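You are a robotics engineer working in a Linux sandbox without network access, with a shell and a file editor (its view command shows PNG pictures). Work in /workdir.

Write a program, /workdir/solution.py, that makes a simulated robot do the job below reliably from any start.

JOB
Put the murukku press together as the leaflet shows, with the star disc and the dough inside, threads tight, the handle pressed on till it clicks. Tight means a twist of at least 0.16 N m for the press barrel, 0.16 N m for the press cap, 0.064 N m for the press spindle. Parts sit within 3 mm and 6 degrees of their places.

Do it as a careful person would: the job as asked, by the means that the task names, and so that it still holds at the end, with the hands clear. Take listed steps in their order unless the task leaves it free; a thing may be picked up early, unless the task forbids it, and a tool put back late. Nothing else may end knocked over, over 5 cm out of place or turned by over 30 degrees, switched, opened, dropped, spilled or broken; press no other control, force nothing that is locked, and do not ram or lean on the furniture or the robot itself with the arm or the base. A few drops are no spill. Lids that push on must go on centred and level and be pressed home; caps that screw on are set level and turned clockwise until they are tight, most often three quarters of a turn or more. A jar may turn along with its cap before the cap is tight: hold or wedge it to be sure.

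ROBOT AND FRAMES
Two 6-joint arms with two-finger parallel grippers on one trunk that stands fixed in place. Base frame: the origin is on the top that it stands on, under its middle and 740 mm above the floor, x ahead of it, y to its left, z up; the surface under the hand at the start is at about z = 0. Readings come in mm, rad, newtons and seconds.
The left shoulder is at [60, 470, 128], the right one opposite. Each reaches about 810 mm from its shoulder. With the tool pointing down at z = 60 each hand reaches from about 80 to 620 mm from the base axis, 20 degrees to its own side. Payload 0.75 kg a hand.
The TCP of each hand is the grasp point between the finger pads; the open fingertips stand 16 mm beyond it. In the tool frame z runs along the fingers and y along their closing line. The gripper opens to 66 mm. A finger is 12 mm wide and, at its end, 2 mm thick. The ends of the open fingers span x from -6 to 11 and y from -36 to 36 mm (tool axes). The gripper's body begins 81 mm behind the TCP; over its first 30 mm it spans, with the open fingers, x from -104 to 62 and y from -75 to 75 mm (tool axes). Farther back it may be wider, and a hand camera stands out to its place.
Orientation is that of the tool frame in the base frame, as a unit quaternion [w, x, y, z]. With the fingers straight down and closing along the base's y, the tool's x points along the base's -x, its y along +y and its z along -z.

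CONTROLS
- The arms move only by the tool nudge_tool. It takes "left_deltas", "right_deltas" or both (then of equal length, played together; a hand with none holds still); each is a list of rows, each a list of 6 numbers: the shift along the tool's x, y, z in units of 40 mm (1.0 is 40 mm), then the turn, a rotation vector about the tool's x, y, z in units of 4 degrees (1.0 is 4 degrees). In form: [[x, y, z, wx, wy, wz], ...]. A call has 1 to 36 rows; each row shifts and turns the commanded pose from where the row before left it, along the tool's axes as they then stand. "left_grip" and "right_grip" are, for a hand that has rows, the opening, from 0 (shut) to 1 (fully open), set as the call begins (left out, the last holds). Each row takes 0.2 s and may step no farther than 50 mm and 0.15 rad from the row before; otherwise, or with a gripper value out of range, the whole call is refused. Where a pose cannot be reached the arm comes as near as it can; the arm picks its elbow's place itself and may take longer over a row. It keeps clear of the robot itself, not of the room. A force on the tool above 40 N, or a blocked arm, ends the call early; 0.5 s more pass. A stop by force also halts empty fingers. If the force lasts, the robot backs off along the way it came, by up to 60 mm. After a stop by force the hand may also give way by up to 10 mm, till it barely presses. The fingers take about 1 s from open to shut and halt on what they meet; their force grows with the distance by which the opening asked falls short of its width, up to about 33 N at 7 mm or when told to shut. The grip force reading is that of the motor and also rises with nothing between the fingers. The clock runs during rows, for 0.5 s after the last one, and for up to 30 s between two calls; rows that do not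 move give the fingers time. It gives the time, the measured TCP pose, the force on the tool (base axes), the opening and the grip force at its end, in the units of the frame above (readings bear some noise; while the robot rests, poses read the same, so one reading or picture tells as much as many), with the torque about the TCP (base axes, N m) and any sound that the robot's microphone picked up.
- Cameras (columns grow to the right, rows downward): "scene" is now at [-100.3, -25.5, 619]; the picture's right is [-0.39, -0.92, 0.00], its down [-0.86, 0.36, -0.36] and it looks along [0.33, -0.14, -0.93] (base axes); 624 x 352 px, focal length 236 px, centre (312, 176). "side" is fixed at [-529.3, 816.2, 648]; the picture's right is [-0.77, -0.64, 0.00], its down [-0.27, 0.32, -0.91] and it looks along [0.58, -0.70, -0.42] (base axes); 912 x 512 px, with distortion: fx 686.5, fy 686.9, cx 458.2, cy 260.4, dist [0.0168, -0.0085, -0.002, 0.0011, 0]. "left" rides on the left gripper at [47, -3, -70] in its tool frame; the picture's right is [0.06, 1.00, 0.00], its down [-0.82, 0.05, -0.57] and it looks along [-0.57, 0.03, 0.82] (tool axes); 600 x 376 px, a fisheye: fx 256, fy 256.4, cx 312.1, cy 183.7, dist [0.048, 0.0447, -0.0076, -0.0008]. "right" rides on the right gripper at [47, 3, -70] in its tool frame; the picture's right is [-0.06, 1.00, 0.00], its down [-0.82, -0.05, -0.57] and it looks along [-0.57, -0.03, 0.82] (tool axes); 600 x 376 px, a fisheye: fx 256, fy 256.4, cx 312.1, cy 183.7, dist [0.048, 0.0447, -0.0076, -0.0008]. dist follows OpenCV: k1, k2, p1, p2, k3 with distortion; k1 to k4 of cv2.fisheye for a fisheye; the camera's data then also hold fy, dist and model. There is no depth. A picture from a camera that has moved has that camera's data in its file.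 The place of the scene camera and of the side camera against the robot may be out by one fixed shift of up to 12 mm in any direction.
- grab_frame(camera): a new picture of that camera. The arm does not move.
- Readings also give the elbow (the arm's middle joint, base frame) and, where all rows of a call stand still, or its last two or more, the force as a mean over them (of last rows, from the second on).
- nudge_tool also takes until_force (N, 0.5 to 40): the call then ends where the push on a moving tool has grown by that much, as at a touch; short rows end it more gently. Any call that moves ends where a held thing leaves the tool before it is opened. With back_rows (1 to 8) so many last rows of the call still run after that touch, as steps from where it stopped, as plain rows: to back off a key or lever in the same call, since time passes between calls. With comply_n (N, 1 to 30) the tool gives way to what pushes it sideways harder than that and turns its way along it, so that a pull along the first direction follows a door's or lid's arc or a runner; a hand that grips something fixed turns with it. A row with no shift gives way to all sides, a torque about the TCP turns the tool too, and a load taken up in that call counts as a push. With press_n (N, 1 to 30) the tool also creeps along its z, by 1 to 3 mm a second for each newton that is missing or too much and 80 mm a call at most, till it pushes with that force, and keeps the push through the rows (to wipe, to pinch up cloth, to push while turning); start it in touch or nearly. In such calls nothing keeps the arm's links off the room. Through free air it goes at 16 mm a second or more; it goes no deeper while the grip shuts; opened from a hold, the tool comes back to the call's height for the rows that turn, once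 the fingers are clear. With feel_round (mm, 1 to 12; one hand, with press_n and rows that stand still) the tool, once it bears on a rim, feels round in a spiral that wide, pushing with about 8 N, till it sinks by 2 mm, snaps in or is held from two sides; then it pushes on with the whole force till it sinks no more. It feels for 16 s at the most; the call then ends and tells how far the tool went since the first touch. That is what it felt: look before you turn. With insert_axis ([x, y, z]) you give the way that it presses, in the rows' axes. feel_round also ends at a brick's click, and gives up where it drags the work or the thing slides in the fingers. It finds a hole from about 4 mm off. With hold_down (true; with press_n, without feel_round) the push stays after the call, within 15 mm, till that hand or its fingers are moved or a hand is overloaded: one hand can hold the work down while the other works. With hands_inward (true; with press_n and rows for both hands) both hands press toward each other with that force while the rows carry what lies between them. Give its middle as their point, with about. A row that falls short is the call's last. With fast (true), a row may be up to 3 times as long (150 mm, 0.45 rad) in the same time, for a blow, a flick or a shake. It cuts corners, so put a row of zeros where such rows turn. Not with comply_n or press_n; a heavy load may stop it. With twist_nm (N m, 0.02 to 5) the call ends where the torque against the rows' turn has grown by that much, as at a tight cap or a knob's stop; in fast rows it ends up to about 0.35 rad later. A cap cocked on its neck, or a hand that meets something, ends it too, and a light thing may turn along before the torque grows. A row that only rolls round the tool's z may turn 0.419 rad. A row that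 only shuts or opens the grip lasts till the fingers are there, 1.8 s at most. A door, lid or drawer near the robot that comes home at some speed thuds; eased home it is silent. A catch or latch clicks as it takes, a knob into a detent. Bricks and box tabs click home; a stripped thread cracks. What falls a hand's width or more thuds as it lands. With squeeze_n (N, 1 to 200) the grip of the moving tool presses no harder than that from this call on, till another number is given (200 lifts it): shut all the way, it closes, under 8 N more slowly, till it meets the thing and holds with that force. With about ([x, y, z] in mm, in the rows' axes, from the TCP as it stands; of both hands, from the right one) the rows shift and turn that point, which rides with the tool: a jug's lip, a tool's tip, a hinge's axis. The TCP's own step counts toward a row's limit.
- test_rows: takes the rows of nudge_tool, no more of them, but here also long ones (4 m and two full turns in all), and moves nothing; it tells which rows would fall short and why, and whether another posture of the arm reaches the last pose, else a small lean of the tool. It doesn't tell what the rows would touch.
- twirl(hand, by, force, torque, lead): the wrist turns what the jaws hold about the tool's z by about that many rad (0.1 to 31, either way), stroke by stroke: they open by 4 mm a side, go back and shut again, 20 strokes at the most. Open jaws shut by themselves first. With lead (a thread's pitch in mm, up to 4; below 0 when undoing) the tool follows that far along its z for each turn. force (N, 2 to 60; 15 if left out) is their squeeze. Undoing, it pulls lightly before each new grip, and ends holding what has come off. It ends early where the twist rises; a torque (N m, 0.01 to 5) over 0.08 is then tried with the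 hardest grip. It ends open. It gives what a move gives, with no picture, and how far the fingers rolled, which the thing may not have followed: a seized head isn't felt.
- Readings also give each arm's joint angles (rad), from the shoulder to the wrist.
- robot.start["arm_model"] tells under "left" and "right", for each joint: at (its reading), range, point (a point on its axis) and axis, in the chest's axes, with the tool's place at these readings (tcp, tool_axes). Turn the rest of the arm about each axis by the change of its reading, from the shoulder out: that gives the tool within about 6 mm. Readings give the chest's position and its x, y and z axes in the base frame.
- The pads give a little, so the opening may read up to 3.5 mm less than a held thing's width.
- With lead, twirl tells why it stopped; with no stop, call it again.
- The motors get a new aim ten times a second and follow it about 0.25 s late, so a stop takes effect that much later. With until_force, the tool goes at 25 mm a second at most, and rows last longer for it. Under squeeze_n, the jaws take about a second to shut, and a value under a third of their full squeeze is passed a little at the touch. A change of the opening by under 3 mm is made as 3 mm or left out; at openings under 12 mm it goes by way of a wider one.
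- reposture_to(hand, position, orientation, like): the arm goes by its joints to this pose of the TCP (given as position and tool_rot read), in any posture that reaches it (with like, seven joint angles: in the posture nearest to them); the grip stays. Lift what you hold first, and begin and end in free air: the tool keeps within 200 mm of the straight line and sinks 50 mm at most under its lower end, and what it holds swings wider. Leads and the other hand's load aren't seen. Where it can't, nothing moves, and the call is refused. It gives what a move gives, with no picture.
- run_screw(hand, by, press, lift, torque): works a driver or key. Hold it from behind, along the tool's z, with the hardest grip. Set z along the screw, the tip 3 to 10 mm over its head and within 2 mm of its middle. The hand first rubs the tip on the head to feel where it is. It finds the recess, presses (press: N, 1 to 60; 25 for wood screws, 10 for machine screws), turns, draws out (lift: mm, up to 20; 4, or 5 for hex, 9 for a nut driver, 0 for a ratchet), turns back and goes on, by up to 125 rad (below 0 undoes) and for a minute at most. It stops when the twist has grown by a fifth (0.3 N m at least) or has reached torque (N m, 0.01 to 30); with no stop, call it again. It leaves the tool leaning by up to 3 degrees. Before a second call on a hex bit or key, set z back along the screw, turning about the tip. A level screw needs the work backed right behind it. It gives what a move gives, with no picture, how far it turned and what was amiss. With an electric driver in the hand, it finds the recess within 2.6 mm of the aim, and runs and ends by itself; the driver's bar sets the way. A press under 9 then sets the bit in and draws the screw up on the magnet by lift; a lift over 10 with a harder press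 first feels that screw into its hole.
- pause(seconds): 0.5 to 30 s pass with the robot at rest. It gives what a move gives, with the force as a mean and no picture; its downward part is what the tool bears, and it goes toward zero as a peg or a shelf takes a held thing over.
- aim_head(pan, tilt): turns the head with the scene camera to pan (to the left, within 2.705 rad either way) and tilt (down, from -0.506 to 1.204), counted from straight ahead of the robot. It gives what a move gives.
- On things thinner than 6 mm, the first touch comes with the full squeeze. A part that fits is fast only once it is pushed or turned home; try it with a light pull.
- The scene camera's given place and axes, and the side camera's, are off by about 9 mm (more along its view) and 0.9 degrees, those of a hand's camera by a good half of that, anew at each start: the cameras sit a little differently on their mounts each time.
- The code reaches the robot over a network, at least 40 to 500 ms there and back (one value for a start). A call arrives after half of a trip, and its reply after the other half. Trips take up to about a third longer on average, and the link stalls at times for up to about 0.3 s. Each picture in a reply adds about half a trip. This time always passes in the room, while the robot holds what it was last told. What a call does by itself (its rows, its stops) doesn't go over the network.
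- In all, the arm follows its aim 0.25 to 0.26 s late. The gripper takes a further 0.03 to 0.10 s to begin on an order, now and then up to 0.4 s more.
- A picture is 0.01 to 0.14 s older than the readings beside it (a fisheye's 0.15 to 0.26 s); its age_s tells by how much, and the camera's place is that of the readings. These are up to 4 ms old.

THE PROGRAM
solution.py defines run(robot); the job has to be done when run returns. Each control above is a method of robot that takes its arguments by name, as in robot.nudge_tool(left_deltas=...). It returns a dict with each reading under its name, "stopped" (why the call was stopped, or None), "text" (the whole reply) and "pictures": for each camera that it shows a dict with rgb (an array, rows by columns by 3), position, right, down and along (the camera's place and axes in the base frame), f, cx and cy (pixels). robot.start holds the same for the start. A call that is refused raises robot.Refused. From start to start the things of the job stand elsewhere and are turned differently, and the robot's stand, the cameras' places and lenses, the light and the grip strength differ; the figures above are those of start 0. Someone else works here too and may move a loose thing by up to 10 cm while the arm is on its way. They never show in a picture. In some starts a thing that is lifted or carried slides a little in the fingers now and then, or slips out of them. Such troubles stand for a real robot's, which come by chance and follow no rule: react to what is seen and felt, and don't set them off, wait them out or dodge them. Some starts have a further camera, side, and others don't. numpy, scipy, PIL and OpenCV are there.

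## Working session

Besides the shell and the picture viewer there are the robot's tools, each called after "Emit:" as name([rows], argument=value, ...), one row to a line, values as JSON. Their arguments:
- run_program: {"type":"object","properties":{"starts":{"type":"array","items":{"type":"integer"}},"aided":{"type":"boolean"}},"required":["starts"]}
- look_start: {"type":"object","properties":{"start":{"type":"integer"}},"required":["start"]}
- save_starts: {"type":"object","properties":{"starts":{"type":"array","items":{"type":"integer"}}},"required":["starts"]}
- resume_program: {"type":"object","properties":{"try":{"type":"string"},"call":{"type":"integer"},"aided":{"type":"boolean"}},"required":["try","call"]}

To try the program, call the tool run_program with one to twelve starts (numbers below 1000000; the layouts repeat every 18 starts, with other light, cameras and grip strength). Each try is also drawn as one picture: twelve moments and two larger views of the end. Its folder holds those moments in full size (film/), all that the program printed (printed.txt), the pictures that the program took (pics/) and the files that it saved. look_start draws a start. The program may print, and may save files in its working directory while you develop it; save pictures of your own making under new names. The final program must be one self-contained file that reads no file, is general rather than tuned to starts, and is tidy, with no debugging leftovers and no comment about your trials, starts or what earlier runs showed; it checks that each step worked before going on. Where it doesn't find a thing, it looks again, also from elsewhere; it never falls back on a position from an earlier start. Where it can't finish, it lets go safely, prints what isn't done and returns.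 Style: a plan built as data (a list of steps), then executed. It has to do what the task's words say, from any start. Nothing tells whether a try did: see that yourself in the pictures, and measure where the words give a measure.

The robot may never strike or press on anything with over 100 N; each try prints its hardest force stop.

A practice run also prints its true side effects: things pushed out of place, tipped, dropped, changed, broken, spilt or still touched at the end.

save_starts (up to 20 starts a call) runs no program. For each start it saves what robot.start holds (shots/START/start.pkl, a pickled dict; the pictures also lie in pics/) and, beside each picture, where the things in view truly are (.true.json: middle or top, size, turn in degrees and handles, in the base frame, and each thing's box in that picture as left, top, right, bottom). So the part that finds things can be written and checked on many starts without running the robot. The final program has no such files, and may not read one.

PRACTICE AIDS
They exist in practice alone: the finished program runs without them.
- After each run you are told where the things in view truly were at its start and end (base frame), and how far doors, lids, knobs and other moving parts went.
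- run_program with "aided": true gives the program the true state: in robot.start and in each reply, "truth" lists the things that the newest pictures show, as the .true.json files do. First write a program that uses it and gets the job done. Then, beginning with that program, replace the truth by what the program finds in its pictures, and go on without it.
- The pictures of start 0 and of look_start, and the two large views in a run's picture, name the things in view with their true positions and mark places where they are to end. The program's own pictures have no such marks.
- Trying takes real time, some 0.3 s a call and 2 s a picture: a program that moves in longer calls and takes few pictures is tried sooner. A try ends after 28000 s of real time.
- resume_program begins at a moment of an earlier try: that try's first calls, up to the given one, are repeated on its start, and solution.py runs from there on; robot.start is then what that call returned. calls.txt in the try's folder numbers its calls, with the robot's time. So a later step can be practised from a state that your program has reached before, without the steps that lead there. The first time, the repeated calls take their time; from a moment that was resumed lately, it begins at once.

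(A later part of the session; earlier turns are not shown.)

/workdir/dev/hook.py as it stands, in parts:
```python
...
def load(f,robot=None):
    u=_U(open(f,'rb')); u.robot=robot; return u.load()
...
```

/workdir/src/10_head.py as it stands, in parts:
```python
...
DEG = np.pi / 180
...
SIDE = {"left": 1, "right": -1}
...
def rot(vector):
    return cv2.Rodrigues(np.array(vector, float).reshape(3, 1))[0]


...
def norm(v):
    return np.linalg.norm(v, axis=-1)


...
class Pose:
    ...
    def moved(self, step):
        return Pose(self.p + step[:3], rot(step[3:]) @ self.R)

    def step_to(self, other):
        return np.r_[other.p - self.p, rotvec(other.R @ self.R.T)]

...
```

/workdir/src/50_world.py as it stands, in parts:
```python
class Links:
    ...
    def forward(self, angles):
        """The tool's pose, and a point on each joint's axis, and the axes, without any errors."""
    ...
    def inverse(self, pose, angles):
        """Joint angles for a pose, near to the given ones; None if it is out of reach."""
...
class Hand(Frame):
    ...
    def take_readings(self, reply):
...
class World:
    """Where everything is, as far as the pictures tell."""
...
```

```bash
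cd /workdir && cat > dev/fric.py <<'E'
exec(open('/workdir/dev/lib.py').read())
D=[]
def add(H,tag,q0,q,qc,qb):
    t,pts,ax=H.links.forward(q); rad=lambda x,i: -np.cross(ax[i],x-pts[i])[2]
    D.append((tag,0,0,*(1000*(q-qc)),*(1000*(qc-qb)),rad(pts[2],1),rad(pts[4],1),rad(t.p,1),rad(pts[4],2),rad(t.p,2),rad(t.p,4),*(1000*(q-q0))))
for st in range(3):
    L=pickle.load(open(f'runs/003_start{st}/log.pkl','rb')); S=L[0][2]; W=World(S); last={}
    for k,a,r in L[1:]:
        if k=='pic': continue
        h,p,R=a; H=W.hands[h]; q0=H.links.read.copy(); H.take_readings(r); q=H.links.read; P=Pose(p,R); qc=H.links.inverse(P,q)
        if qc is None: break
        if k=='go' and h in last:
            d=last[h].step_to(P); n=norm(d[:3])+200*norm(d[3:])
            if n>0: add(H,2*st+(h=='right'),q0,q,qc,H.links.inverse(P.moved(-d*min(1,30/n)),q))
        last[h]=P
for run,upto in (('004_start0',81),('004_start1',104)):
  for side in SIDE:
    st=int(run[-1]); C=pickle.load(open(f'runs/{run}/calls.pkl','rb')); W=World(pickle.load(open(f'shots/{st}/start.pkl','rb'))); H=W.hands[side]; cmd=None
    for n,name,k,r in C:
        if 'time_s' not in r or n>upto: continue
        q0=H.links.read.copy(); H.take_readings(r); q=H.links.read
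        if name=='reposture_to' and k['hand']==side:
            w,x,y,z=k['orientation']; cmd=Pose(k['position'],Rotation.from_quat([x,y,z,w]).as_matrix())
        ps=[cmd]
        for v in k.get(side+'_deltas',[]): cmd=cmd@Pose(np.array(v[:3])*40,rot(np.array(v[3:])*4*DEG)); ps.append(cmd)
        if len(ps)>3: add(H,10+2*st+(side=='right'),q0,q,H.links.inverse(cmd,q),H.links.inverse(ps[-4],q))
D=np.array(D); print(D.shape); np.set_printoptions(precision=1)
for j in range(6):
  for s in (1,-1):
    e=D[:,3+j]; v=D[:,9+j]; mv=D[:,21+j]
    ok=(s*v>3)&(s*mv>6)
    g={0:D[:,[16]],1:D[:,[16]],2:D[:,[18]],4:D[:,[20]]}.get(j,np.zeros((len(D),0)))/100
    A=np.c_[np.ones(len(D)),np.minimum(abs(v),60)/60,g]
    c=np.linalg.lstsq(A[ok],e[ok],rcond=None)[0]; res=e-A@c
    print(j,s,ok.sum(),c,'rms',res[ok].std().round(1),'g',g[ok].mean(0),g[ok].std(0),np.array([res[ok&(D[:,0]==t)].mean() if (ok&(D[:,0]==t)).any() else 0 for t in np.unique(D[:,0])]))
E
python3 dev/fric.py
```

```text
(474, 27)
0 1 139 [-9.   1.6  0.7] rms 3.3 g [3.2] [0.8] [-0.5  1.7 -0.4  1.4 -0.5 -1.8  0.5  1.9 -0.2  2.9]
0 -1 125 [ 4.7  1.2 -0.3] rms 3.8 g [3.1] [0.6] [-0.3  1.9  1.4  0.9 -1.9 -1.6  0.3 -1.7  0.6 -0.4]
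1 1 154 [-1.7 -1.6  1.7] rms 4.0 g [3.5] [0.8] [ 1.1  0.1 -2.9 -1.5 -0.3  1.9  0.8  4.1 -0.3  3.5]
1 -1 139 [-6.2  0.4  8.2] rms 3.8 g [3.] [0.8] [ 1.6  1.7 -3.6 -1.3 -0.6  2.   1.1  0.7 -0.7 -1.5]
2 1 154 [-1.5 -4.3  1.9] rms 5.3 g [2.9] [0.1] [-2.5 -1.4  5.1  0.5  0.1 -2.6 -4.3 -0.1  3.9  1.6]
2 -1 157 [13.1  2.8  1.9] rms 6.7 g [3.] [0.1] [-2.7 -0.6  3.1  1.9  2.  -2.1 -3.1  0.9  1.3  0.1]
3 1 102 [-2.4 -3.8] rms 2.1 g [] [] [ 0.6 -0.3 -0.4  0.3 -0.   0.1  0.4  0.  -0.4 -2.2]
3 -1 95 [1.1 3.5] rms 2.2 g [] [] [-0.3 -0.5  1.1  0.4  0.1  0.3 -1.6  0.  -2.1  0. ]
4 1 148 [-0.6 -4.4  5. ] rms 4.2 g [-0.1] [0.1] [ 0.8 -1.  -0.6 -0.4  0.1  0.3  0.5 -1.8  0.1  2.7]
4 -1 149 [ 0.   3.2 -0.3] rms 3.8 g [-0.] [0.1] [-0.1  2.3 -1.1  1.1 -0.5 -1.1  2.2 -5.3 -1.5 -5.2]
5 1 153 [-5.3 -2.8] rms 4.1 g [] [] [-0.1  1.7 -0.2  1.6 -1.5 -0.7  0.8  1.   0.9 -2.9]
5 -1 178 [2.3 3.4] rms 4.5 g [] [] [ 0.1  2.5  0.9  1.  -2.7 -1.9  1.7  1.8  1.4  2.5]
```

```bash
cd /workdir && ls -la . src dev && wc -l src/*.py dev/*.py && cat src/10_head.py
```

```text
.:
total 112
drwxr-xr-x  9 agent agent  4096 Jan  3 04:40 .
drwxr-xr-x 22 root  root   4096 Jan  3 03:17 ..
-rwxr-xr-x  1 agent agent   278 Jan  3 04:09 build.py
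drwxr-xr-x  2 agent agent  4096 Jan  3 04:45 dev
-rwxr-xr-x  1 agent agent   869 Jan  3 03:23 mont.py
drwxr-xr-x  2 agent agent  4096 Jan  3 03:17 pics
drwxr-xr-x 10 agent agent  4096 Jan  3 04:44 runs
-rwxr-xr-x  1 agent agent  1139 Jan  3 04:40 sheet.py
drwxr-xr-x 20 agent agent  4096 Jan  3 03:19 shots
-rw-r--r--  1 agent agent 64166 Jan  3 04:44 solution.py
drwxr-xr-x  2 agent agent  4096 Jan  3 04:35 src
drwxr-xr-x  3 agent agent  4096 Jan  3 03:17 start0
drwxr-xr-x  2 agent agent  4096 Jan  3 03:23 v

dev:
total 104468
drwxr-xr-x 2 agent agent     4096 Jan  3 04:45 .
drwxr-xr-x 9 agent agent     4096 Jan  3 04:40 ..
-rw-r--r-- 1 agent agent 97581591 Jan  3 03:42 ba.pkl
-rw-r--r-- 1 agent agent     1769 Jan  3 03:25 base0.py
-rw-r--r-- 1 agent agent     2476 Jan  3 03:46 colours.py
-rw-r--r-- 1 agent agent     3302 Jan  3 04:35 e1.py
-rw-r--r-- 1 agent agent     1703 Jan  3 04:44 e2.py
-rw-r--r-- 1 agent agent     4304 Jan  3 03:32 eng.py
-rw-r--r-- 1 agent agent     1182 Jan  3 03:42 errmodel.py
-rw-r--r-- 1 agent agent     1358 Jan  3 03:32 fing.py
-rw-r--r-- 1 agent agent     2668 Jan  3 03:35 fing2.py
-rw-r--r-- 1 agent agent  6055444 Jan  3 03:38 fits.pkl
-rw-r--r-- 1 agent agent  3217116 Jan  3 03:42 fits2.pkl
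-rw-r--r-- 1 agent agent     2160 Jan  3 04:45 fric.py
-rw-r--r-- 1 agent agent     4296 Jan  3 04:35 hook.py
-rw-r--r-- 1 agent agent     1034 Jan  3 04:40 joints.py
-rw-r--r-- 1 agent agent     1077 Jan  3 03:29 kin0.py
-rw-r--r-- 1 agent agent     1529 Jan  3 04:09 lib.py
-rw-r--r-- 1 agent agent     2011 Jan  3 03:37 mounts.pkl
-rw-r--r-- 1 agent agent     6645 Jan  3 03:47 posefit.py
-rw-r--r-- 1 agent agent     1870 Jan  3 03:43 prof.py
-rw-r--r-- 1 agent agent     4664 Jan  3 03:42 shapeba.py
-rw-r--r-- 1 agent agent      574 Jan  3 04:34 t1.py
-rw-r--r-- 1 agent agent     1761 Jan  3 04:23 t2.py
-rw-r--r-- 1 agent agent     1082 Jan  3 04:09 t_disc.py
-rw-r--r-- 1 agent agent     1460 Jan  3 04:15 t_replay.py
-rw-r--r-- 1 agent agent     1927 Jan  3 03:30 vis0.py

src:
total 76
drwxr-xr-x 2 agent agent  4096 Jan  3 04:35 .
drwxr-xr-x 9 agent agent  4096 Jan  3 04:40 ..
-rw-r--r-- 1 agent agent  5461 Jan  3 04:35 10_head.py
-rw-r--r-- 1 agent agent  7830 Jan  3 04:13 20_picture.py
-rw-r--r-- 1 agent agent 10043 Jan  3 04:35 30_shapes.py
-rw-r--r-- 1 agent agent  9670 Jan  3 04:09 40_belief.py
-rw-r--r-- 1 agent agent 12283 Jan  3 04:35 50_world.py
-rw-r--r-- 1 agent agent 11015 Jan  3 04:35 60_arm.py
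-rw-r--r-- 1 agent agent  1851 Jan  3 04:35 70_job.py
   165 src/10_head.py
   150 src/20_picture.py
   197 src/30_shapes.py
   202 src/40_belief.py
   236 src/50_world.py
   212 src/60_arm.py
    33 src/70_job.py
    32 dev/base0.py
    29 dev/colours.py
    59 dev/e1.py
    27 dev/e2.py
    71 dev/eng.py
    19 dev/errmodel.py
    21 dev/fing.py
    52 dev/fing2.py
    35 dev/fric.py
    61 dev/hook.py
    17 dev/joints.py
    25 dev/kin0.py
    23 dev/lib.py
   103 dev/posefit.py
    27 dev/prof.py
    77 dev/shapeba.py
     5 dev/t1.py
    30 dev/t2.py
    15 dev/t_disc.py
    19 dev/t_replay.py
    29 dev/vis0.py
  1971 total
"""Assemble the murukku press: ring, star disc, barrel, dough, piston, cap, spindle, handle.

The joint readings are some degrees off, so one filter estimates the arms' errors, the cameras'
mounts and the poses of all things from the outlines that the pictures show. The job itself is
the list PLAN at the end of this file. Units are mm, rad and N; z points up.
"""
import functools
import itertools

import cv2
import numpy as np
from scipy.linalg import block_diag
from scipy.spatial.transform import Rotation

DEG = np.pi / 180
EX, EY, EZ = np.eye(3)
SIDE = {"left": 1, "right": -1}


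class Failed(Exception):
    """A step did not work out."""


# ---------------------------------------------------------------------------------------------
# Geometry
# ---------------------------------------------------------------------------------------------

def rot(vector):
    return cv2.Rodrigues(np.array(vector, float).reshape(3, 1))[0]


def rotvec(matrix):
    return Rotation.from_matrix(matrix).as_rotvec()


def norm(v):
    return np.linalg.norm(v, axis=-1)


def unit(v):
    return v / (norm(v)[..., None] + 1e-12)


def wrap(angle, period=2 * np.pi):
    return (angle + period / 2) % period - period / 2


def heading(angle):
    return np.array([np.cos(angle), np.sin(angle), 0.0])


def ramp(x, zero, one):
    return np.clip((x - zero) / (one - zero), 0, 1)


def twists(point, axes=np.eye(3)):
    """Twists (velocity at the origin, turn) of shifts along axes and turns about them at point."""
    return np.block([[axes, np.cross(point, axes.T).T], [np.zeros((3, 3)), axes]])


class Pose:
    def __init__(self, p=(0, 0, 0), R=np.eye(3)):
        self.p, self.R = np.array(p, float), R

    def __matmul__(self, other):
        if isinstance(other, Pose):
            return Pose(self.p + self.R @ other.p, self.R @ other.R)
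        return np.asarray(other) @ self.R.T + self.p

    def local(self, points):
        return (points - self.p) @ self.R

    def inv(self):
        return Pose(-self.p @ self.R, self.R.T)

    def shifted(self, shift):
        return Pose(self.p + shift, self.R)

    def raised(self, dz):
        return self.shifted(dz * EZ)

    def moved(self, step):
        return Pose(self.p + step[:3], rot(step[3:]) @ self.R)

    def step_to(self, other):
        return np.r_[other.p - self.p, rotvec(other.R @ self.R.T)]

    @property
    def yaw(self):
        return np.arctan2(-self.R[0, 1], self.R[1, 1])

    @property
    def tilt(self):
        return np.arccos(np.clip(self.R[2, 2], -1, 1))


def lattice(xs, ys, zs):
    return np.stack(np.meshgrid(xs, ys, zs, indexing="ij"), -1).reshape(-1, 3).astype(float)


def circle(radius, z, count=20):
    angle = (np.arange(count) + 0.3) * 2 * np.pi / count
    return np.c_[radius * np.cos(angle), radius * np.sin(angle), np.full(count, z)]


def spaced(low, high, pitch):
    return np.linspace(low, high, int(np.ceil((high - low) / pitch)) + 1)


def upright(p, yaw=0.0):
    return Pose(p, rot(yaw * EZ))


def hand_at(p, yaw, pitch=0.0):
    """Tool pose with the fingers down, its camera facing yaw, then pitched up toward yaw."""
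    return Pose(p, rot(yaw * EZ) @ rot(-pitch * EY) @ np.diag([-1.0, 1.0, -1.0]))


class Tube:
    """Solid of revolution about the z axis of frame."""

    def __init__(self, inner, outer, low, high, frame=Pose()):
        self.inner, self.outer, self.low, self.high, self.frame = inner, outer, low, high, frame

    def cuts(self, a, b, skin=0.3):
        """Which of the segments a-b pass through the solid."""
        a = self.frame.local(a)
        d = self.frame.local(b) - a
        dz = np.where(abs(d[:, 2]) < 1e-9, 1e-9, d[:, 2])
        ends = (self.low + skin - a[:, 2]) / dz, (self.high - skin - a[:, 2]) / dz
        t0, t1 = np.maximum(np.minimum(*ends), 0), np.minimum(np.maximum(*ends), 1)
        near = np.clip(-(a[:, :2] * d[:, :2]).sum(1) / ((d[:, :2] ** 2).sum(1) + 1e-9), t0, t1)
        r0, r1, least = (norm(a[:, :2] + d[:, :2] * t[:, None]) for t in (t0, t1, near))
        in_wall = np.maximum(r0, r1) > self.inner + skin if self.inner else True
        return (t1 > t0) & (least < self.outer - skin) & in_wall

    def distance(self, points):
        p = self.frame.local(points)
        out = np.c_[norm(p[:, :2]) - self.outer, np.maximum(self.low - p[:, 2], p[:, 2] - self.high)]
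        return norm(np.maximum(out, 0)) + np.minimum(out.max(1), 0)

    def surface(self):
        count = max(6, int(self.outer / 2))
        return self.frame @ np.vstack([circle(self.outer, z, count) for z in spaced(self.low, self.high, 16)])


class Box:
    def __init__(self, low, high, frame=Pose()):
        self.low, self.high, self.frame = np.array(low, float), np.array(high, float), frame

    def cuts(self, a, b, skin=0.3):
        a = self.frame.local(a)
        d = self.frame.local(b) - a
        d = np.where(abs(d) < 1e-9, 1e-9, d)
        ends = (self.low + skin - a) / d, (self.high - skin - a) / d
        return np.minimum(np.maximum(*ends).min(1), 1) > np.maximum(np.minimum(*ends).max(1), 0)

    def distance(self, points):
        p = self.frame.local(points)
        out = np.maximum(self.low - p, p - self.high)
        return norm(np.maximum(out, 0)) + np.minimum(out.max(1), 0)

    def surface(self):
        points = lattice(*[spaced(low, high, 18) for low, high in zip(self.low, self.high)])
        return self.frame @ points[((points == self.low) | (points == self.high)).any(1)]
```

```bash
cd /workdir && cat src/20_picture.py src/30_shapes.py
```

```text
# ---------------------------------------------------------------------------------------------
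# Pictures
# ---------------------------------------------------------------------------------------------

def band(x, a, b, c, d):
    return ramp(x, a, b) * ramp(x, d, c)


# How well a pixel fits a material, from log(R/G), log(B/G) and log(G), each less the table's.
MATERIALS = {
    "table": lambda a, b, g: band(a, -0.2, -0.1, 0.1, 0.2) * ramp(b, -0.22, -0.1) * ramp(g, -1.0, -0.6),
    "brass": lambda a, b, g: band(a, 0.05, 0.15, 0.68, 0.82) * ramp(b, -0.5, -0.72),
    "yellow": lambda a, b, g: band(a, 0.05, 0.15, 0.65, 0.78) * ramp(b, -0.65, -0.85),
    "red": lambda a, b, g: ramp(a, 0.6, 0.85) * ramp(b, -0.62, -0.45),
    "orange": lambda a, b, g: band(a, 0.5, 0.65, 1.0, 1.15) * ramp(b, -0.4, -0.55),
    "brown": lambda a, b, g: band(a, 0.5, 0.62, 1.05, 1.25) * ramp(g, 0.1, -0.15) * ramp(b, -0.9, -0.7),
    "wood": lambda a, b, g: band(a, 0.25, 0.35, 0.58, 0.7) * band(b, -0.9, -0.75, -0.4, -0.28),
    "dough": lambda a, b, g: (band(a, 0.1, 0.2, 0.43, 0.53) * band(b, -0.8, -0.66, -0.42, -0.3)
                              * ramp(g, -0.1, 0.3)),
    "grey": lambda a, b, g: (band(a, 0.06, 0.15, 0.32, 0.42) * band(b, -0.48, -0.36, -0.12, -0.04)
                             * ramp(g, -0.6, -0.25)),
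    "white": lambda a, b, g: band(a, 0.06, 0.15, 0.34, 0.42) * ramp(b, -0.45, -0.36) * ramp(g, 0.2, 0.4),
    "dark": lambda a, b, g: ramp(g, -0.3, -0.8) * ramp(a, 0.5, 0.35),
    "lit": lambda a, b, g: ramp(g, -0.75, -0.35),
    "cool": lambda a, b, g: ramp(b, -0.5, -0.35) * ramp(a, 0.5, 0.38),
}


class Picture:
    """One camera frame: its lens, its colours and its edges. Points are in the camera's axes."""

    def __init__(self, camera, data, table_colour=None):
        self.camera, self.rgb = camera, data["rgb"]
        self.height, self.width = self.rgb.shape[:2]
        self.lens = np.array(data["dist"]) if data.get("model") == "fisheye" else None
        self.focal = np.array([data["f"], data.get("fy", data["f"])])
        self.centre = np.array([data["cx"], data["cy"]])
        axes = np.stack([data["right"], data["down"], data["along"]], 1)
        self.given = Pose(data["position"], Rotation.from_matrix(axes).as_matrix())
        image = self.rgb.astype(np.float32)
        r, g, b = np.moveaxis(cv2.GaussianBlur(image, (0, 0), 0.7), 2, 0)
        self.tones = np.dstack([(r + g + b) / 3, r - b, g - (r + b) / 2])
        colour = np.dstack([np.log((r + 4) / (g + 4)), np.log((b + 4) / (g + 4)), np.log(g + 4)])
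        self.table_colour = self._table_colour(colour, table_colour)
        self.colour = colour - self.table_colour
        self.maps = {}
        self.usable = np.zeros((self.height, self.width), np.uint8)
        self.usable[3:-3, 3:-3] = 1
        if self.lens is not None:
            rows, columns = np.indices(self.usable.shape)
            self.usable[np.hypot(columns - self.centre[0], rows - self.centre[1]) > 285] = 0

    @staticmethod
    def _table_colour(colour, earlier):
        """The table top is the bluest large surface; it serves as the white balance."""
        pixels = colour[::3, ::3].reshape(-1, 3)
        pixels = pixels[pixels[:, 2] > 3.8]
        blueness = pixels[:, 1] - pixels[:, 0]
        level = np.percentile(blueness, 95) if len(pixels) else 0
        if level < 0.12:
            return np.float32([-0.19, 0.15, 4.6]) if earlier is None else earlier
        return np.median(pixels[abs(blueness - level + 0.03) < 0.08], axis=0)

    def material(self, name):
        if name not in self.maps:
            channels = np.moveaxis(self.colour, 2, 0)
            fits = [MATERIALS[m](*channels) for m in name.split("|")]
            self.maps[name] = np.max(fits, axis=0).astype(np.float32)
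        return self.maps[name]

    def over_table(self, pixels):
        top = cv2.morphologyEx((self.material("table") > 0.7).astype(np.uint8), cv2.MORPH_OPEN, np.ones((7, 7)))
        if top.any():
            cv2.fillConvexPoly(top, cv2.convexHull(cv2.findNonZero(top)), 1)
        return self.sample(top & self.usable, pixels, cv2.INTER_NEAREST) > 0

    def grain(self, blur):
        """The direction of the edges, as cosine and sine of twice the normal's angle."""
        if blur not in self.maps:
            dy, dx = np.gradient(self.tones, axis=(0, 1))
            grain = np.dstack([(dx * dx - dy * dy).sum(2), (2 * dx * dy).sum(2)])
            grain = cv2.GaussianBlur(grain / (norm(grain)[..., None] + 25), (0, 0), blur)
            self.maps[blur] = grain * max(1, blur / 2)
        return self.maps[blur]

    def _bend(self, angle):
        k, square = self.lens, angle * angle
        return angle * (1 + square * (k[0] + square * (k[1] + square * (k[2] + square * k[3]))))

    def project(self, X):
        if self.lens is None:
            scale = 1 / np.maximum(X[..., 2], 1e-3)
        else:
            off = np.hypot(X[..., 0], X[..., 1]) + 1e-9
            angle = np.arctan2(off, X[..., 2])
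            scale = (self._bend(np.minimum(angle, 1.4)) + np.maximum(angle - 1.4, 0)) / off
        return self.centre + self.focal * X[..., :2] * scale[..., None]

    def ray(self, pixels):
        x = (np.asarray(pixels, float) - self.centre) / self.focal
        if self.lens is None:
            return unit(np.concatenate([x, np.ones_like(x[..., :1])], -1))
        angles = np.linspace(0, 1.4, 400)
        angle = np.interp(norm(x), self._bend(angles), angles)[..., None]
        return np.concatenate([unit(x) * np.sin(angle), np.cos(angle)], -1)

    @staticmethod
    def sample(image, pixels, how=cv2.INTER_LINEAR):
        count = pixels.size // 2
        sheet = np.zeros((count // 256 + 1, 256, 2), np.float32)
        sheet.reshape(-1, 2)[:count] = np.clip(pixels, -9, 9999).reshape(-1, 2)
        values = cv2.remap(image, sheet, None, how).reshape(-1, *image.shape[2:])
        return values[:count].reshape(pixels.shape[:-1] + image.shape[2:])

    def shows(self, pixels):
        return self.sample(self.usable, pixels, cv2.INTER_NEAREST) > 0

    def blank(self, outline):
        """Leave out what lies within a closed outline."""
        mask = np.zeros_like(self.usable)
        cv2.fillPoly(mask, [np.round(np.clip(self.project(outline), -3000, 3000)).astype(np.int32)], 1)
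        self.usable[cv2.dilate(mask, np.ones((7, 7), np.uint8)) > 0] = 0

    def across(self, X, T):
        """Pixels of the points X, and the tangents T and outward normals as they show there."""
        at = self.project(X)
        along = unit(self.project(X + 0.05 * T) - at)
        return at, along, np.stack([-along[..., 1], along[..., 0]], -1)

    def edges(self, X, T, reach):
        """Seek an edge across each outline point; give its plane through the lens and a weight."""
        at, along, out = self.across(X, T)
        steps = np.arange(-reach - 1, reach + 1.01, 0.5)
        grid = (at[:, None, None] + out[:, None, None] * steps[:, None, None]
                + along[:, None, None] * np.array([[-1.0], [0.0], [1.0]]))
        tones = self.sample(self.tones, grid).mean(2)
        slope, steps = norm(tones[:, 2:] - tones[:, :-2]), steps[1:-1]
        middle = slope[:, 1:-1]
        peaks = (middle >= slope[:, 2:]) & (middle > slope[:, :-2])
        merit = peaks * np.sqrt(middle) * np.exp(-(steps[1:-1] / reach) ** 2)
        i, k = np.arange(len(X)), merit.argmax(1) + 1
        before, top, after = slope[i, k - 1], slope[i, k], slope[i, k + 1]
        offset = steps[k] + np.clip(0.25 * (before - after) / np.minimum(before - 2 * top + after, -1e-6),
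                                    -0.5, 0.5)
        edge = at + out * offset[:, None]
        ray = self.ray(edge)
        planes = unit(np.cross(ray, self.ray(edge + 0.5 * along)))
        return planes, ramp(top, 2, 9) * (merit.max(1) > 0)


# ---------------------------------------------------------------------------------------------
# The things: origin at the middle of the underside, z along the axis
# ---------------------------------------------------------------------------------------------

def rim(radius, z, hole=False):
    """A circular edge. Outlines give points and tangents that have the material on their left."""
    def outline(eye, spacing):
        points = circle(radius, z, int(np.clip(2 * np.pi * radius / spacing, 10, 80)))
        return points, unit(np.cross(EZ, points)) * np.sign(eye[2] - z) * (-1 if hole else 1)
    return outline


def wall(radius, low, high, frame=Pose()):
    """The two side lines of a cylinder as the eye sees them."""
    def outline(eye, spacing):
        eye = frame.local(eye)
        away = np.hypot(*eye[:2])
        if away < 1.25 * radius:
            return np.zeros((0, 3)), np.zeros((0, 3))
        seen = (high - low) * away / norm(eye - (low + high) / 2 * EZ)
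        count = int(np.clip(seen / spacing, 1, 25))
        z = low + (high - low) * (np.arange(count) + 0.5) / count
        angles = np.arctan2(eye[1], eye[0]) + np.arccos(radius / away) * np.array([1, -1])
        points = np.vstack([radius * heading(a) + np.outer(z, EZ) for a in angles])
        return frame @ points, np.repeat([EZ, -EZ], count, axis=0) @ frame.R.T
    return outline


def line(a, b):
    a, b = np.array(a, float), np.array(b, float)

    def outline(eye, spacing):
        count = int(np.clip(norm(b - a) / spacing / 1.3, 2, 25))
        return a + np.outer((np.arange(count) + 0.5) / count, b - a), np.tile(unit(b - a), (count, 1))
    return outline


def chain(*corners):
    return [line(a, b) for a, b in zip(corners, corners[1:])]


def half_turned(corners):
    return [(-x, -y, z) for x, y, z in corners]


class Shape:
    """Solids hide and obstruct, outlines are fitted to edges, patches are matched by colour.

    Patches off the solids tell what lies round the thing where it first stands.
    """

    def __init__(self, height, solids, outlines=(), patches=(), period=None):
        self.height, self.solids, self.outlines, self.period = height, solids, outlines, period
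        self.patches = [(material, np.vstack(points)) for material, *points in patches]
        self.own = [patch for patch in self.patches if self.distance(patch[1]).mean() < 1.5]

    def cuts(self, a, b, skin=0.3):
        return np.any([solid.cuts(a, b, skin) for solid in self.solids], axis=0)

    def distance(self, points):
        return np.min([solid.distance(points) for solid in self.solids], axis=0)

    def surface(self):
        return np.vstack([solid.surface() for solid in self.solids])

    def bounds(self):
        return self.surface.min(0) - 4, self.surface.max(0) + 4

    def gap(self, points, far=40):
        """Least distance of the points from the shape, up to far."""
        near = points[((points > self.bounds[0] - far) & (points < self.bounds[1] + far)).all(1)]
        return self.distance(near).min(initial=far) if len(near) else far


def board(length, extras=()):
    x, y = length / 2, 40
    corners = [(x, y), (-x, y), (-x, -y), (x, -y), (x, y)]
    along = np.linspace(8 - x, x - 8, 9)
    return Shape(
        10, [Box((-x, -y, 0), (x, y, 10)), *extras],
        [edge for z in (0, 10) for edge in chain(*[c + (z,) for c in corners])],
        [("wood", lattice(along, [-33, 33], [10])),
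         ("wood", lattice([6 - x, x - 6], [-30, -22, 22, 30], [10])),
         ("table", lattice(along, [-50, 50], [3])),
         ("table", lattice([-x - 10, x + 10], [-25, 0, 25], [3]))], period=np.pi)


def disc(material, behind):
    return Shape(3, [Tube(0, 24.5, 0, 3)], [rim(24.5, 3), rim(24.5, 0)],
                 [(material, circle(14, 3, 10), circle(20.5, 3)), (behind, circle(30, 1))])


WING_TOP = [(33, -4, 15), (54, -4, 24), (62, -4, 20), (62, 4, 20), (54, 4, 24), (33, 4, 15)]
WING_SLOPE = Pose((54, 0, 24), rot(-23.2 * DEG * EY))
ALONG_X = Pose((0, 0, 24), rot(90 * DEG * EY))
LEAFLET_FACE = Pose((0, 0, 0), rot(31 * DEG * EY))
OFF_BRASS = "table|wood|grey|dark"

SHAPES = {
    "ring": Shape(
        15,
        [Tube(25.4, 30, 0, 12), Tube(28, 30, 12, 15), Tube(17.5, 30, 0, 3)]
        + [solid for turn in (Pose(), upright((0, 0, 0), np.pi)) for solid in (
            Box((30, -4, 0), (62, 4, 14), turn), Box((-25, -4, -10), (0, 4, 0), turn @ WING_SLOPE),
            Box((48, -4, 0), (62, 4, 20), turn))],
        [rim(30, 15), rim(30, 0), rim(17.5, 3, hole=True), wall(30, 1, 14),
         *chain(*WING_TOP), *chain(*half_turned(WING_TOP))],
        [("brass", circle(21, 3.4, 12), circle(28.8, 15.4)),
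         ("brass", [(s * x, 0, z) for s in (1, -1) for x, z in ((38, 18), (45, 21), (52, 24), (57, 23))]),
         ("table|brass", circle(9, 2, 8)),
         ("table", lattice([-48, 48], [-16, 16], [8]), lattice([-16, 0, 16], [-39, 39], [6]))], period=np.pi),
    "disc": disc("yellow", OFF_BRASS),
    "barrel": Shape(
        105, [Tube(22.7, 25, 0, 91), Tube(22.7, 24.4, 91, 105)],
        [rim(22.7, 104.6, hole=True), rim(24.4, 104.6), wall(25, 5, 88), rim(25, 0)],
        [("dark", circle(8, 105, 8), circle(17, 105, 14)), ("lit", circle(23.8, 105.4, 24)),
         ("cool", circle(23.8, 105.4)), ("lit", circle(33, 105))]),
    "dough": Shape(
        70, [Tube(0, 19, 0, 66.5), Tube(0, 15.5, 66.5, 70)], [rim(19, 66.5), rim(15.5, 70), wall(19, 4, 64)],
        [("dough", circle(6, 70.4, 6), circle(13, 70.4, 12)), ("dough|wood", circle(19.4, 45), circle(19.4, 20)),
         ("cool", circle(27, 66), circle(30, 6))]),
    "piston": Shape(
        31, [Tube(0, 21, 0, 18), Tube(0, 7, 18, 31)], [rim(21, 18), rim(21, 0), wall(21, 1, 17), rim(7, 31)],
        [("red", circle(11, 18.4, 8), circle(17, 18.4, 14)), ("cool", circle(27, 15))]),
    "cap": Shape(
        26, [Tube(4.5, 28.5, 0, 15), Tube(4.5, 10, 15, 23), Tube(7, 10, 23, 26)],
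        [rim(28.5, 15), rim(28.8, 0), wall(28.8, 1, 14), rim(10, 26), rim(7, 26, hole=True)],
        [("brass", circle(24, 15.4)), ("brass", circle(14, 15.4, 12)), ("table|dark", circle(36, 12))]),
    "spindle": Shape(
        101, [Tube(0, 4, 0, 101), Tube(0, 11, 75, 89)],
        [rim(11, 89), rim(11, 75), wall(11, 76, 88), wall(4, 3, 72), wall(4, 90, 100), rim(4, 101)],
        [("grey", circle(6.5, 89.4, 8), circle(9, 89.4, 12)), ("table|wood|brass", circle(15.5, 86))]),
    "handle": Shape(
        32, [Tube(0, 9, 0, 18), Tube(0, 8.3, -55, 55, ALONG_X)],
        [wall(8.3, -48, 48, ALONG_X), rim(9, 0), wall(9, 1, 14),
         line((55, -4, 26), (55, 4, 26)), line((-55, 4, 26), (-55, -4, 26))],
        [("brown", lattice(np.linspace(-36, 36, 7), [-3, 3], [32.4])),
         ("brown", lattice([-50, -46, 46, 50], [-2, 2], [32.4])),
         ("table|wood|grey", lattice([-44, -28, 28, 44], [-15, 15], [24])),
         ("table|wood|grey", lattice([-63, 63], [-3, 3], [24]))], period=np.pi),
    "saucer": Shape(12, [Tube(0, 40, 0, 5), Tube(55, 61.1, 10.5, 12)], [rim(61.1, 12)],
                    [("grey", circle(44, 9), circle(55, 12.4)), ("table", circle(69, 10))]),
    "disc holder": board(250),
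    "spindle holder": board(220, [Tube(4.5, 14, 10, 38, Pose((-75, 0, 0)))]),
    "leaflet": Shape(
        0, [Box((0, -210, 0), (5, 210, 310), LEAFLET_FACE), Box((0, -210, 0), (190, 210, 4))], [],
        [("white", LEAFLET_FACE @ lattice([-1], np.linspace(-196, 196, 11), [14])),
         ("table", lattice([-14], np.linspace(-196, 196, 11), [0])),
         ("white", LEAFLET_FACE @ lattice([-1], [-196, 196], [14, 40, 70, 100])),
         ("table|dark", LEAFLET_FACE @ lattice([-1], [-228, 228], [10, 30, 55, 80]))], period=2 * np.pi),
}

# Corners of one finger at opening 0 (tool axes): tip, tip's far corner, far edge, outer edge.
TIP, FAR_TIP, FAR_EDGE, OUTER_EDGE = np.array(
    [(8.71, 0.42, 16.32), (-1.03, -0.13, 14.94), (-23.29, 6.1, -45.35), (16.5, 20.21, -25.38)])


def both_fingers(points, width):
    return [(points + width / 2 * EY) * (1, side, 1) for side in (1, -1)]


def open_fingers(width):
    """The fingers as the camera on the same hand sees them."""
    corners = TIP + 0.7 * (OUTER_EDGE - TIP), TIP, FAR_TIP, FAR_TIP + 0.75 * (FAR_EDGE - FAR_TIP)
    one, other = both_fingers(np.array(corners), width)
    inside = np.vstack([np.linspace(TIP + (-4, 1, -6), FAR_EDGE + (4, 2, 12), 10),
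                        np.linspace(TIP + (0, 1, -10), OUTER_EDGE + (-2, -5, 10), 8)])
    beside = np.vstack([np.linspace(FAR_TIP + (-3, -3, 0), FAR_EDGE + (0, -6, 15), 10),
                        np.linspace(TIP + (0, 3, 3), OUTER_EDGE + (-1, -2, 14), 8)])
    return Shape(0, [Box((0, 0, -90), (1, 1, -89))], chain(*one) + chain(*other[::-1]),
                 [("dark", *both_fingers(inside, width)), ("lit", *both_fingers(beside, width))])


def finger_outlines(width):
    corners = np.array([TIP, OUTER_EDGE + (1, -3, 3), (22, 50, -22), (22, 55, -60), (-30, 60, -66),
                        (-30, 7, -66), FAR_EDGE, FAR_TIP, TIP])
    return both_fingers(np.vstack([np.linspace(a, b, 10) for a, b in zip(corners, corners[1:])]), width)




@functools.lru_cache(maxsize=None)
def hand_shape(width):
    """The gripper in the tool's axes, with the camera block on its -x side."""
    def finger(x0, x1, y0, y1, z0, z1):
        return [Box((x0, width / 2 + y0, z0), (x1, width / 2 + y1, z1)),
                Box((x0, -width / 2 - y1, z0), (x1, -width / 2 - y0, z1))]
    return Shape(0, finger(-5, 11, 0, 6, 2, 16) + finger(-10, 14, 0, 13, -12, 2) + finger(-16, 17, 0, 21, -27, -12)
                 + finger(-24, 20, 4, 32, -50, -27) + finger(-27, 20, 6, 42, -81, -50)
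                 + [Box((-35, -75, -112), (25, 75, -81)), Box((-110, -22, -145), (-20, 22, -95)),
                    Box((25, -16, -100), (62, 16, -64)), Box((-32, -34, -235), (32, 34, -112))])


MAST = Shape(0, [Tube(0, 50, 0, 44), Tube(0, 38, 44, 105),
                 Box((-19, -19, -10), (19, 19, 520), Pose((-15, 0, 105), rot(-18.2 * DEG * EY)))])
```

```bash
cd /workdir && cat src/40_belief.py
```

```text
# ---------------------------------------------------------------------------------------------
# Estimation
# ---------------------------------------------------------------------------------------------

def spread(across, height=None, tilt=0.0, yaw=None):
    """Standard deviations of a pose, from mm and degrees."""
    height, yaw = across if height is None else height, tilt if yaw is None else yaw
    return np.array([across, across, height, tilt * DEG, tilt * DEG, yaw * DEG])


class Belief:
    """Mean and covariance of all that is estimated. It also serves as the frame of the table."""

    pose = Pose()

    def __init__(self):
        self.x, self.P = np.zeros(0), np.zeros((0, 0))

    def add(self, sigma):
        self.x = np.r_[self.x, np.zeros(len(sigma))]
        self.P = block_diag(self.P, np.diag(np.square(sigma)))
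        return slice(len(self.x) - len(sigma), len(self.x))

    def jacobian(self):
        return np.zeros((6, len(self.x)))

    def update(self, evidence, prior=None):
        """Kalman step from a prior; each item is (Jacobian, information, gradient) at the present mean."""
        x, P = prior or (self.x, self.P)
        information, pull = np.zeros_like(P), np.zeros_like(x)
        for J, N, gradient in evidence:
            information += J.T @ N @ J
            pull += J.T @ (N @ J @ (self.x - x) - gradient)
        P = np.linalg.solve(np.eye(len(x)) + P @ information, P)
        self.x, self.P = x + P @ pull, (P + P.T) / 2


class Frame:
    """An estimated pose: a small correction of a base pose, in the axes of a parent frame."""

    def __init__(self, belief, base=None, sigma=np.zeros(6), parent=None):
        self.belief, self.block = belief, belief.add(sigma)
        self.base, self.parent = base, parent or belief

    @property
    def own(self):
        return self.base.moved(self.belief.x[self.block])

    @property
    def pose(self):
        return self.parent.pose @ self.own

    def jacobian(self):
        J, parent = self.parent.jacobian(), self.parent.pose
        J[:, self.block] += twists(parent @ self.own.p, parent.R)
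        return J

    def relative(self, other):
        """Jacobian of this frame's motion against another, in this frame's axes."""
        pose = self.pose
        return np.linalg.solve(twists(pose.p, pose.R), self.jacobian() - other.jacobian())

    def fade(self, keep, sigma):
        belief = self.belief
        belief.x[self.block] *= keep
        belief.P[self.block] *= keep
        belief.P[:, self.block] *= keep
        belief.P[self.block, self.block] += np.diag(np.square(sigma))

    def put(self, base, sigma, parent=None):
        self.base, self.parent = base, parent or self.belief
        self.fade(0, sigma)

    def loosen(self, sigma, about=(0, 0, 0)):
        """Add doubt in this frame's axes; the turns are about its point given by about."""
        own = self.own
        G = np.linalg.solve(twists(own.p), twists(own @ about, own.R))
        self.belief.P[self.block, self.block] += G @ np.diag(np.square(sigma)) @ G.T

    def attach(self, parent):
        """Hang this frame on another one without changing what is known of it."""
        belief, pose = self.belief, self.pose
        F = np.eye(len(belief.x))
        F[self.block] = np.linalg.solve(twists(pose.p, parent.pose.R), self.jacobian() - parent.jacobian())
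        belief.P = F @ belief.P @ F.T
        belief.x[self.block] = 0
        self.base, self.parent = parent.pose.inv() @ pose, parent

    def observe(self, other, pose, sigma):
        """Take in that this frame has the given pose in the other; sigma is in its own axes."""
        error = (other.pose @ pose).step_to(self.pose).reshape(2, 3) @ self.pose.R
        N = np.diag(1 / np.square(sigma))
        self.belief.update([(self.relative(other), N, N @ error.ravel())])


class Thing(Frame):
    def __init__(self, belief, name, shape):
        super().__init__(belief)
        self.name, self.shape = name, shape
        self.as_found = True    # what lies round it still looks as its shape tells
        self.visible = True     # not shut away in the press

    @property
    def top(self):
        return self.pose @ (self.shape.height * EZ)


class Sight:
    """What one picture should show of one thing. Points are in the thing's axes."""

    def __init__(self, thing, picture, camera, blockers, pose=None):
        self.thing, self.picture, self.camera = thing, picture, camera
        shape, pose = thing.shape, pose or thing.pose
        self.view = camera.pose.inv() @ pose
        eye, middle = self.view.inv().p, shape.height / 2 * EZ
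        self.pixel = norm(eye - middle) / picture.focal[0]
        outlines = [outline(eye, 3 * self.pixel) for outline in shape.outlines] + [(np.zeros((0, 3)),) * 2]
        X, T = (np.vstack(part) for part in zip(*outlines))
        patches = shape.patches if thing.as_found else shape.own
        points = np.vstack([X] + [p for _, p in patches])
        seen = picture.shows(picture.project(self.view @ points))
        if seen.any():
            seen &= ~shape.cuts(points, eye[None])
            for other, at in blockers:
                if other is not shape:
                    into = at.inv() @ pose
                    seen &= ~other.cuts(into @ points, (into @ eye)[None])
        seen_X, *seen_patches = np.split(seen, np.cumsum([len(X)] + [len(p) for _, p in patches])[:-1])
        self.patches = [(m, p[s]) for (m, p), s in zip(patches, seen_patches) if s.sum() >= 3]
        self.coverage = np.concatenate(seen_patches[:max(len(shape.own), 1)]).mean()
        outward = unit(np.cross(X - eye, T)) * self.pixel
        free = [~shape.cuts(2 * (X + d * outward) - eye, eye[None], 0) for d in (0.8, 3, -3)]
        seen_X &= free[0] | ~(free[1] | free[2])
        self.X, self.T = X[seen_X], T[seen_X]
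        self.fitting = 0.0

    def _pixels(self, points, steps):
        turns = self.view.R @ Rotation.from_rotvec(steps[:, 3:]).as_matrix()
        return self.picture.project(points @ turns.transpose(0, 2, 1) + (self.view @ steps[:, :3])[:, None])

    def colour_match(self, steps=np.zeros((1, 6))):
        """From 0 to 1, for each of some steps away from the expected pose."""
        picture = self.picture
        shares = [picture.sample(picture.material(material), self._pixels(points, steps)).mean(1)
                  for material, points in self.patches] or [np.zeros(len(steps))]
        return np.exp(np.log(0.05 + 0.95 * np.array(shares)).mean(0))

    def edge_match(self, steps=np.zeros((1, 6)), blur=1):
        if len(self.X) < 8:
            return np.zeros(len(steps))
        some = slice(None, None, 1 + len(self.X) // 70)
        x, y = self.picture.across(self.view @ self.X[some], self.T[some] @ self.view.R.T)[2].T
        grain = self.picture.sample(self.picture.grain(blur), self._pixels(self.X[some], steps))
        return np.clip(grain[..., 0] * (x * x - y * y) + grain[..., 1] * 2 * x * y, -0.2, 1).mean(1)

    def search(self, covariance):
        """The step within a covariance that matches best, by rounds of ever closer sampling."""
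        random = np.random.default_rng(0)
        values, axes = np.linalg.eigh(covariance)
        root = (axes * np.sqrt(np.maximum(values, 0))).T
        probes = self.patches[0][1]
        width = norm(norm(self._pixels(probes, root) - self._pixels(probes, 0 * root)).mean(1))
        best, scale = np.zeros((1, 6)), 1.4
        while True:
            count = 900 if scale > 1 else 300
            draws = best[random.integers(len(best), size=count)] + scale * random.normal(size=(count, 6))
            draws = np.vstack([best, draws])
            blur = 1 if scale * width < 5 else 2 if scale * width < 12 else 4
            merit = (self.colour_match(draws @ root) + self.edge_match(draws @ root, blur)
                     - 0.006 * (draws ** 2).sum(1))
            best = draws[np.argsort(-merit)[:12]]
            if scale * width < 1.2:
                return best[0] @ root
            scale *= 0.55

    def _evidence(self, X, planes, weights, soft=np.inf):
        view = self.camera.pose.inv() @ self.thing.pose
        points, normals = view @ X, planes @ view.R
        gain = self.picture.focal[0] / norm(points)
        miss = (planes * points).sum(1) * gain
        weights = weights / (1 + (miss / soft) ** 2) ** 2
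        A = np.c_[normals * gain[:, None], np.cross(X, normals) * gain[:, None], np.ones(len(X))]
        N, gradient = A.T @ (A * weights[:, None]), A.T @ (miss * weights)
        # Flaws of the shape and the edges' bias limit what a single picture can tell.
        limit = np.eye(7) + N * np.r_[spread(0.15 * self.pixel + 0.05, tilt=0.3), 0.3] ** 2
        N, gradient = np.linalg.solve(limit, N), np.linalg.solve(limit, gradient)
        return (self.thing.relative(self.camera), N[:6, :6], gradient[:6]), miss

    def rough_evidence(self, step):
        """That the thing shows, within a few pixels, as it would after this step."""
        X = np.vstack([self.X, self.patches[0][1]])
        X = X[np.linspace(0, len(X) - 1, 12).astype(int)]
        rays = self.view @ (Pose().moved(step) @ X)
        planes = np.vstack([unit(np.cross(rays, axis)) for axis in (EX, EY)])
        return self._evidence(np.vstack([X, X]), planes, np.full(len(planes), 1 / 9))[0]

    def edge_evidence(self, reach):
        self.view = self.camera.pose.inv() @ self.thing.pose
        planes, weights = self.picture.edges(self.view @ self.X, self.T @ self.view.R.T, reach)
        evidence, miss = self._evidence(self.X, planes, weights, soft=0.7 * reach)
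        self.fitting = np.mean((abs(miss) < 1) * weights)
        return evidence
```

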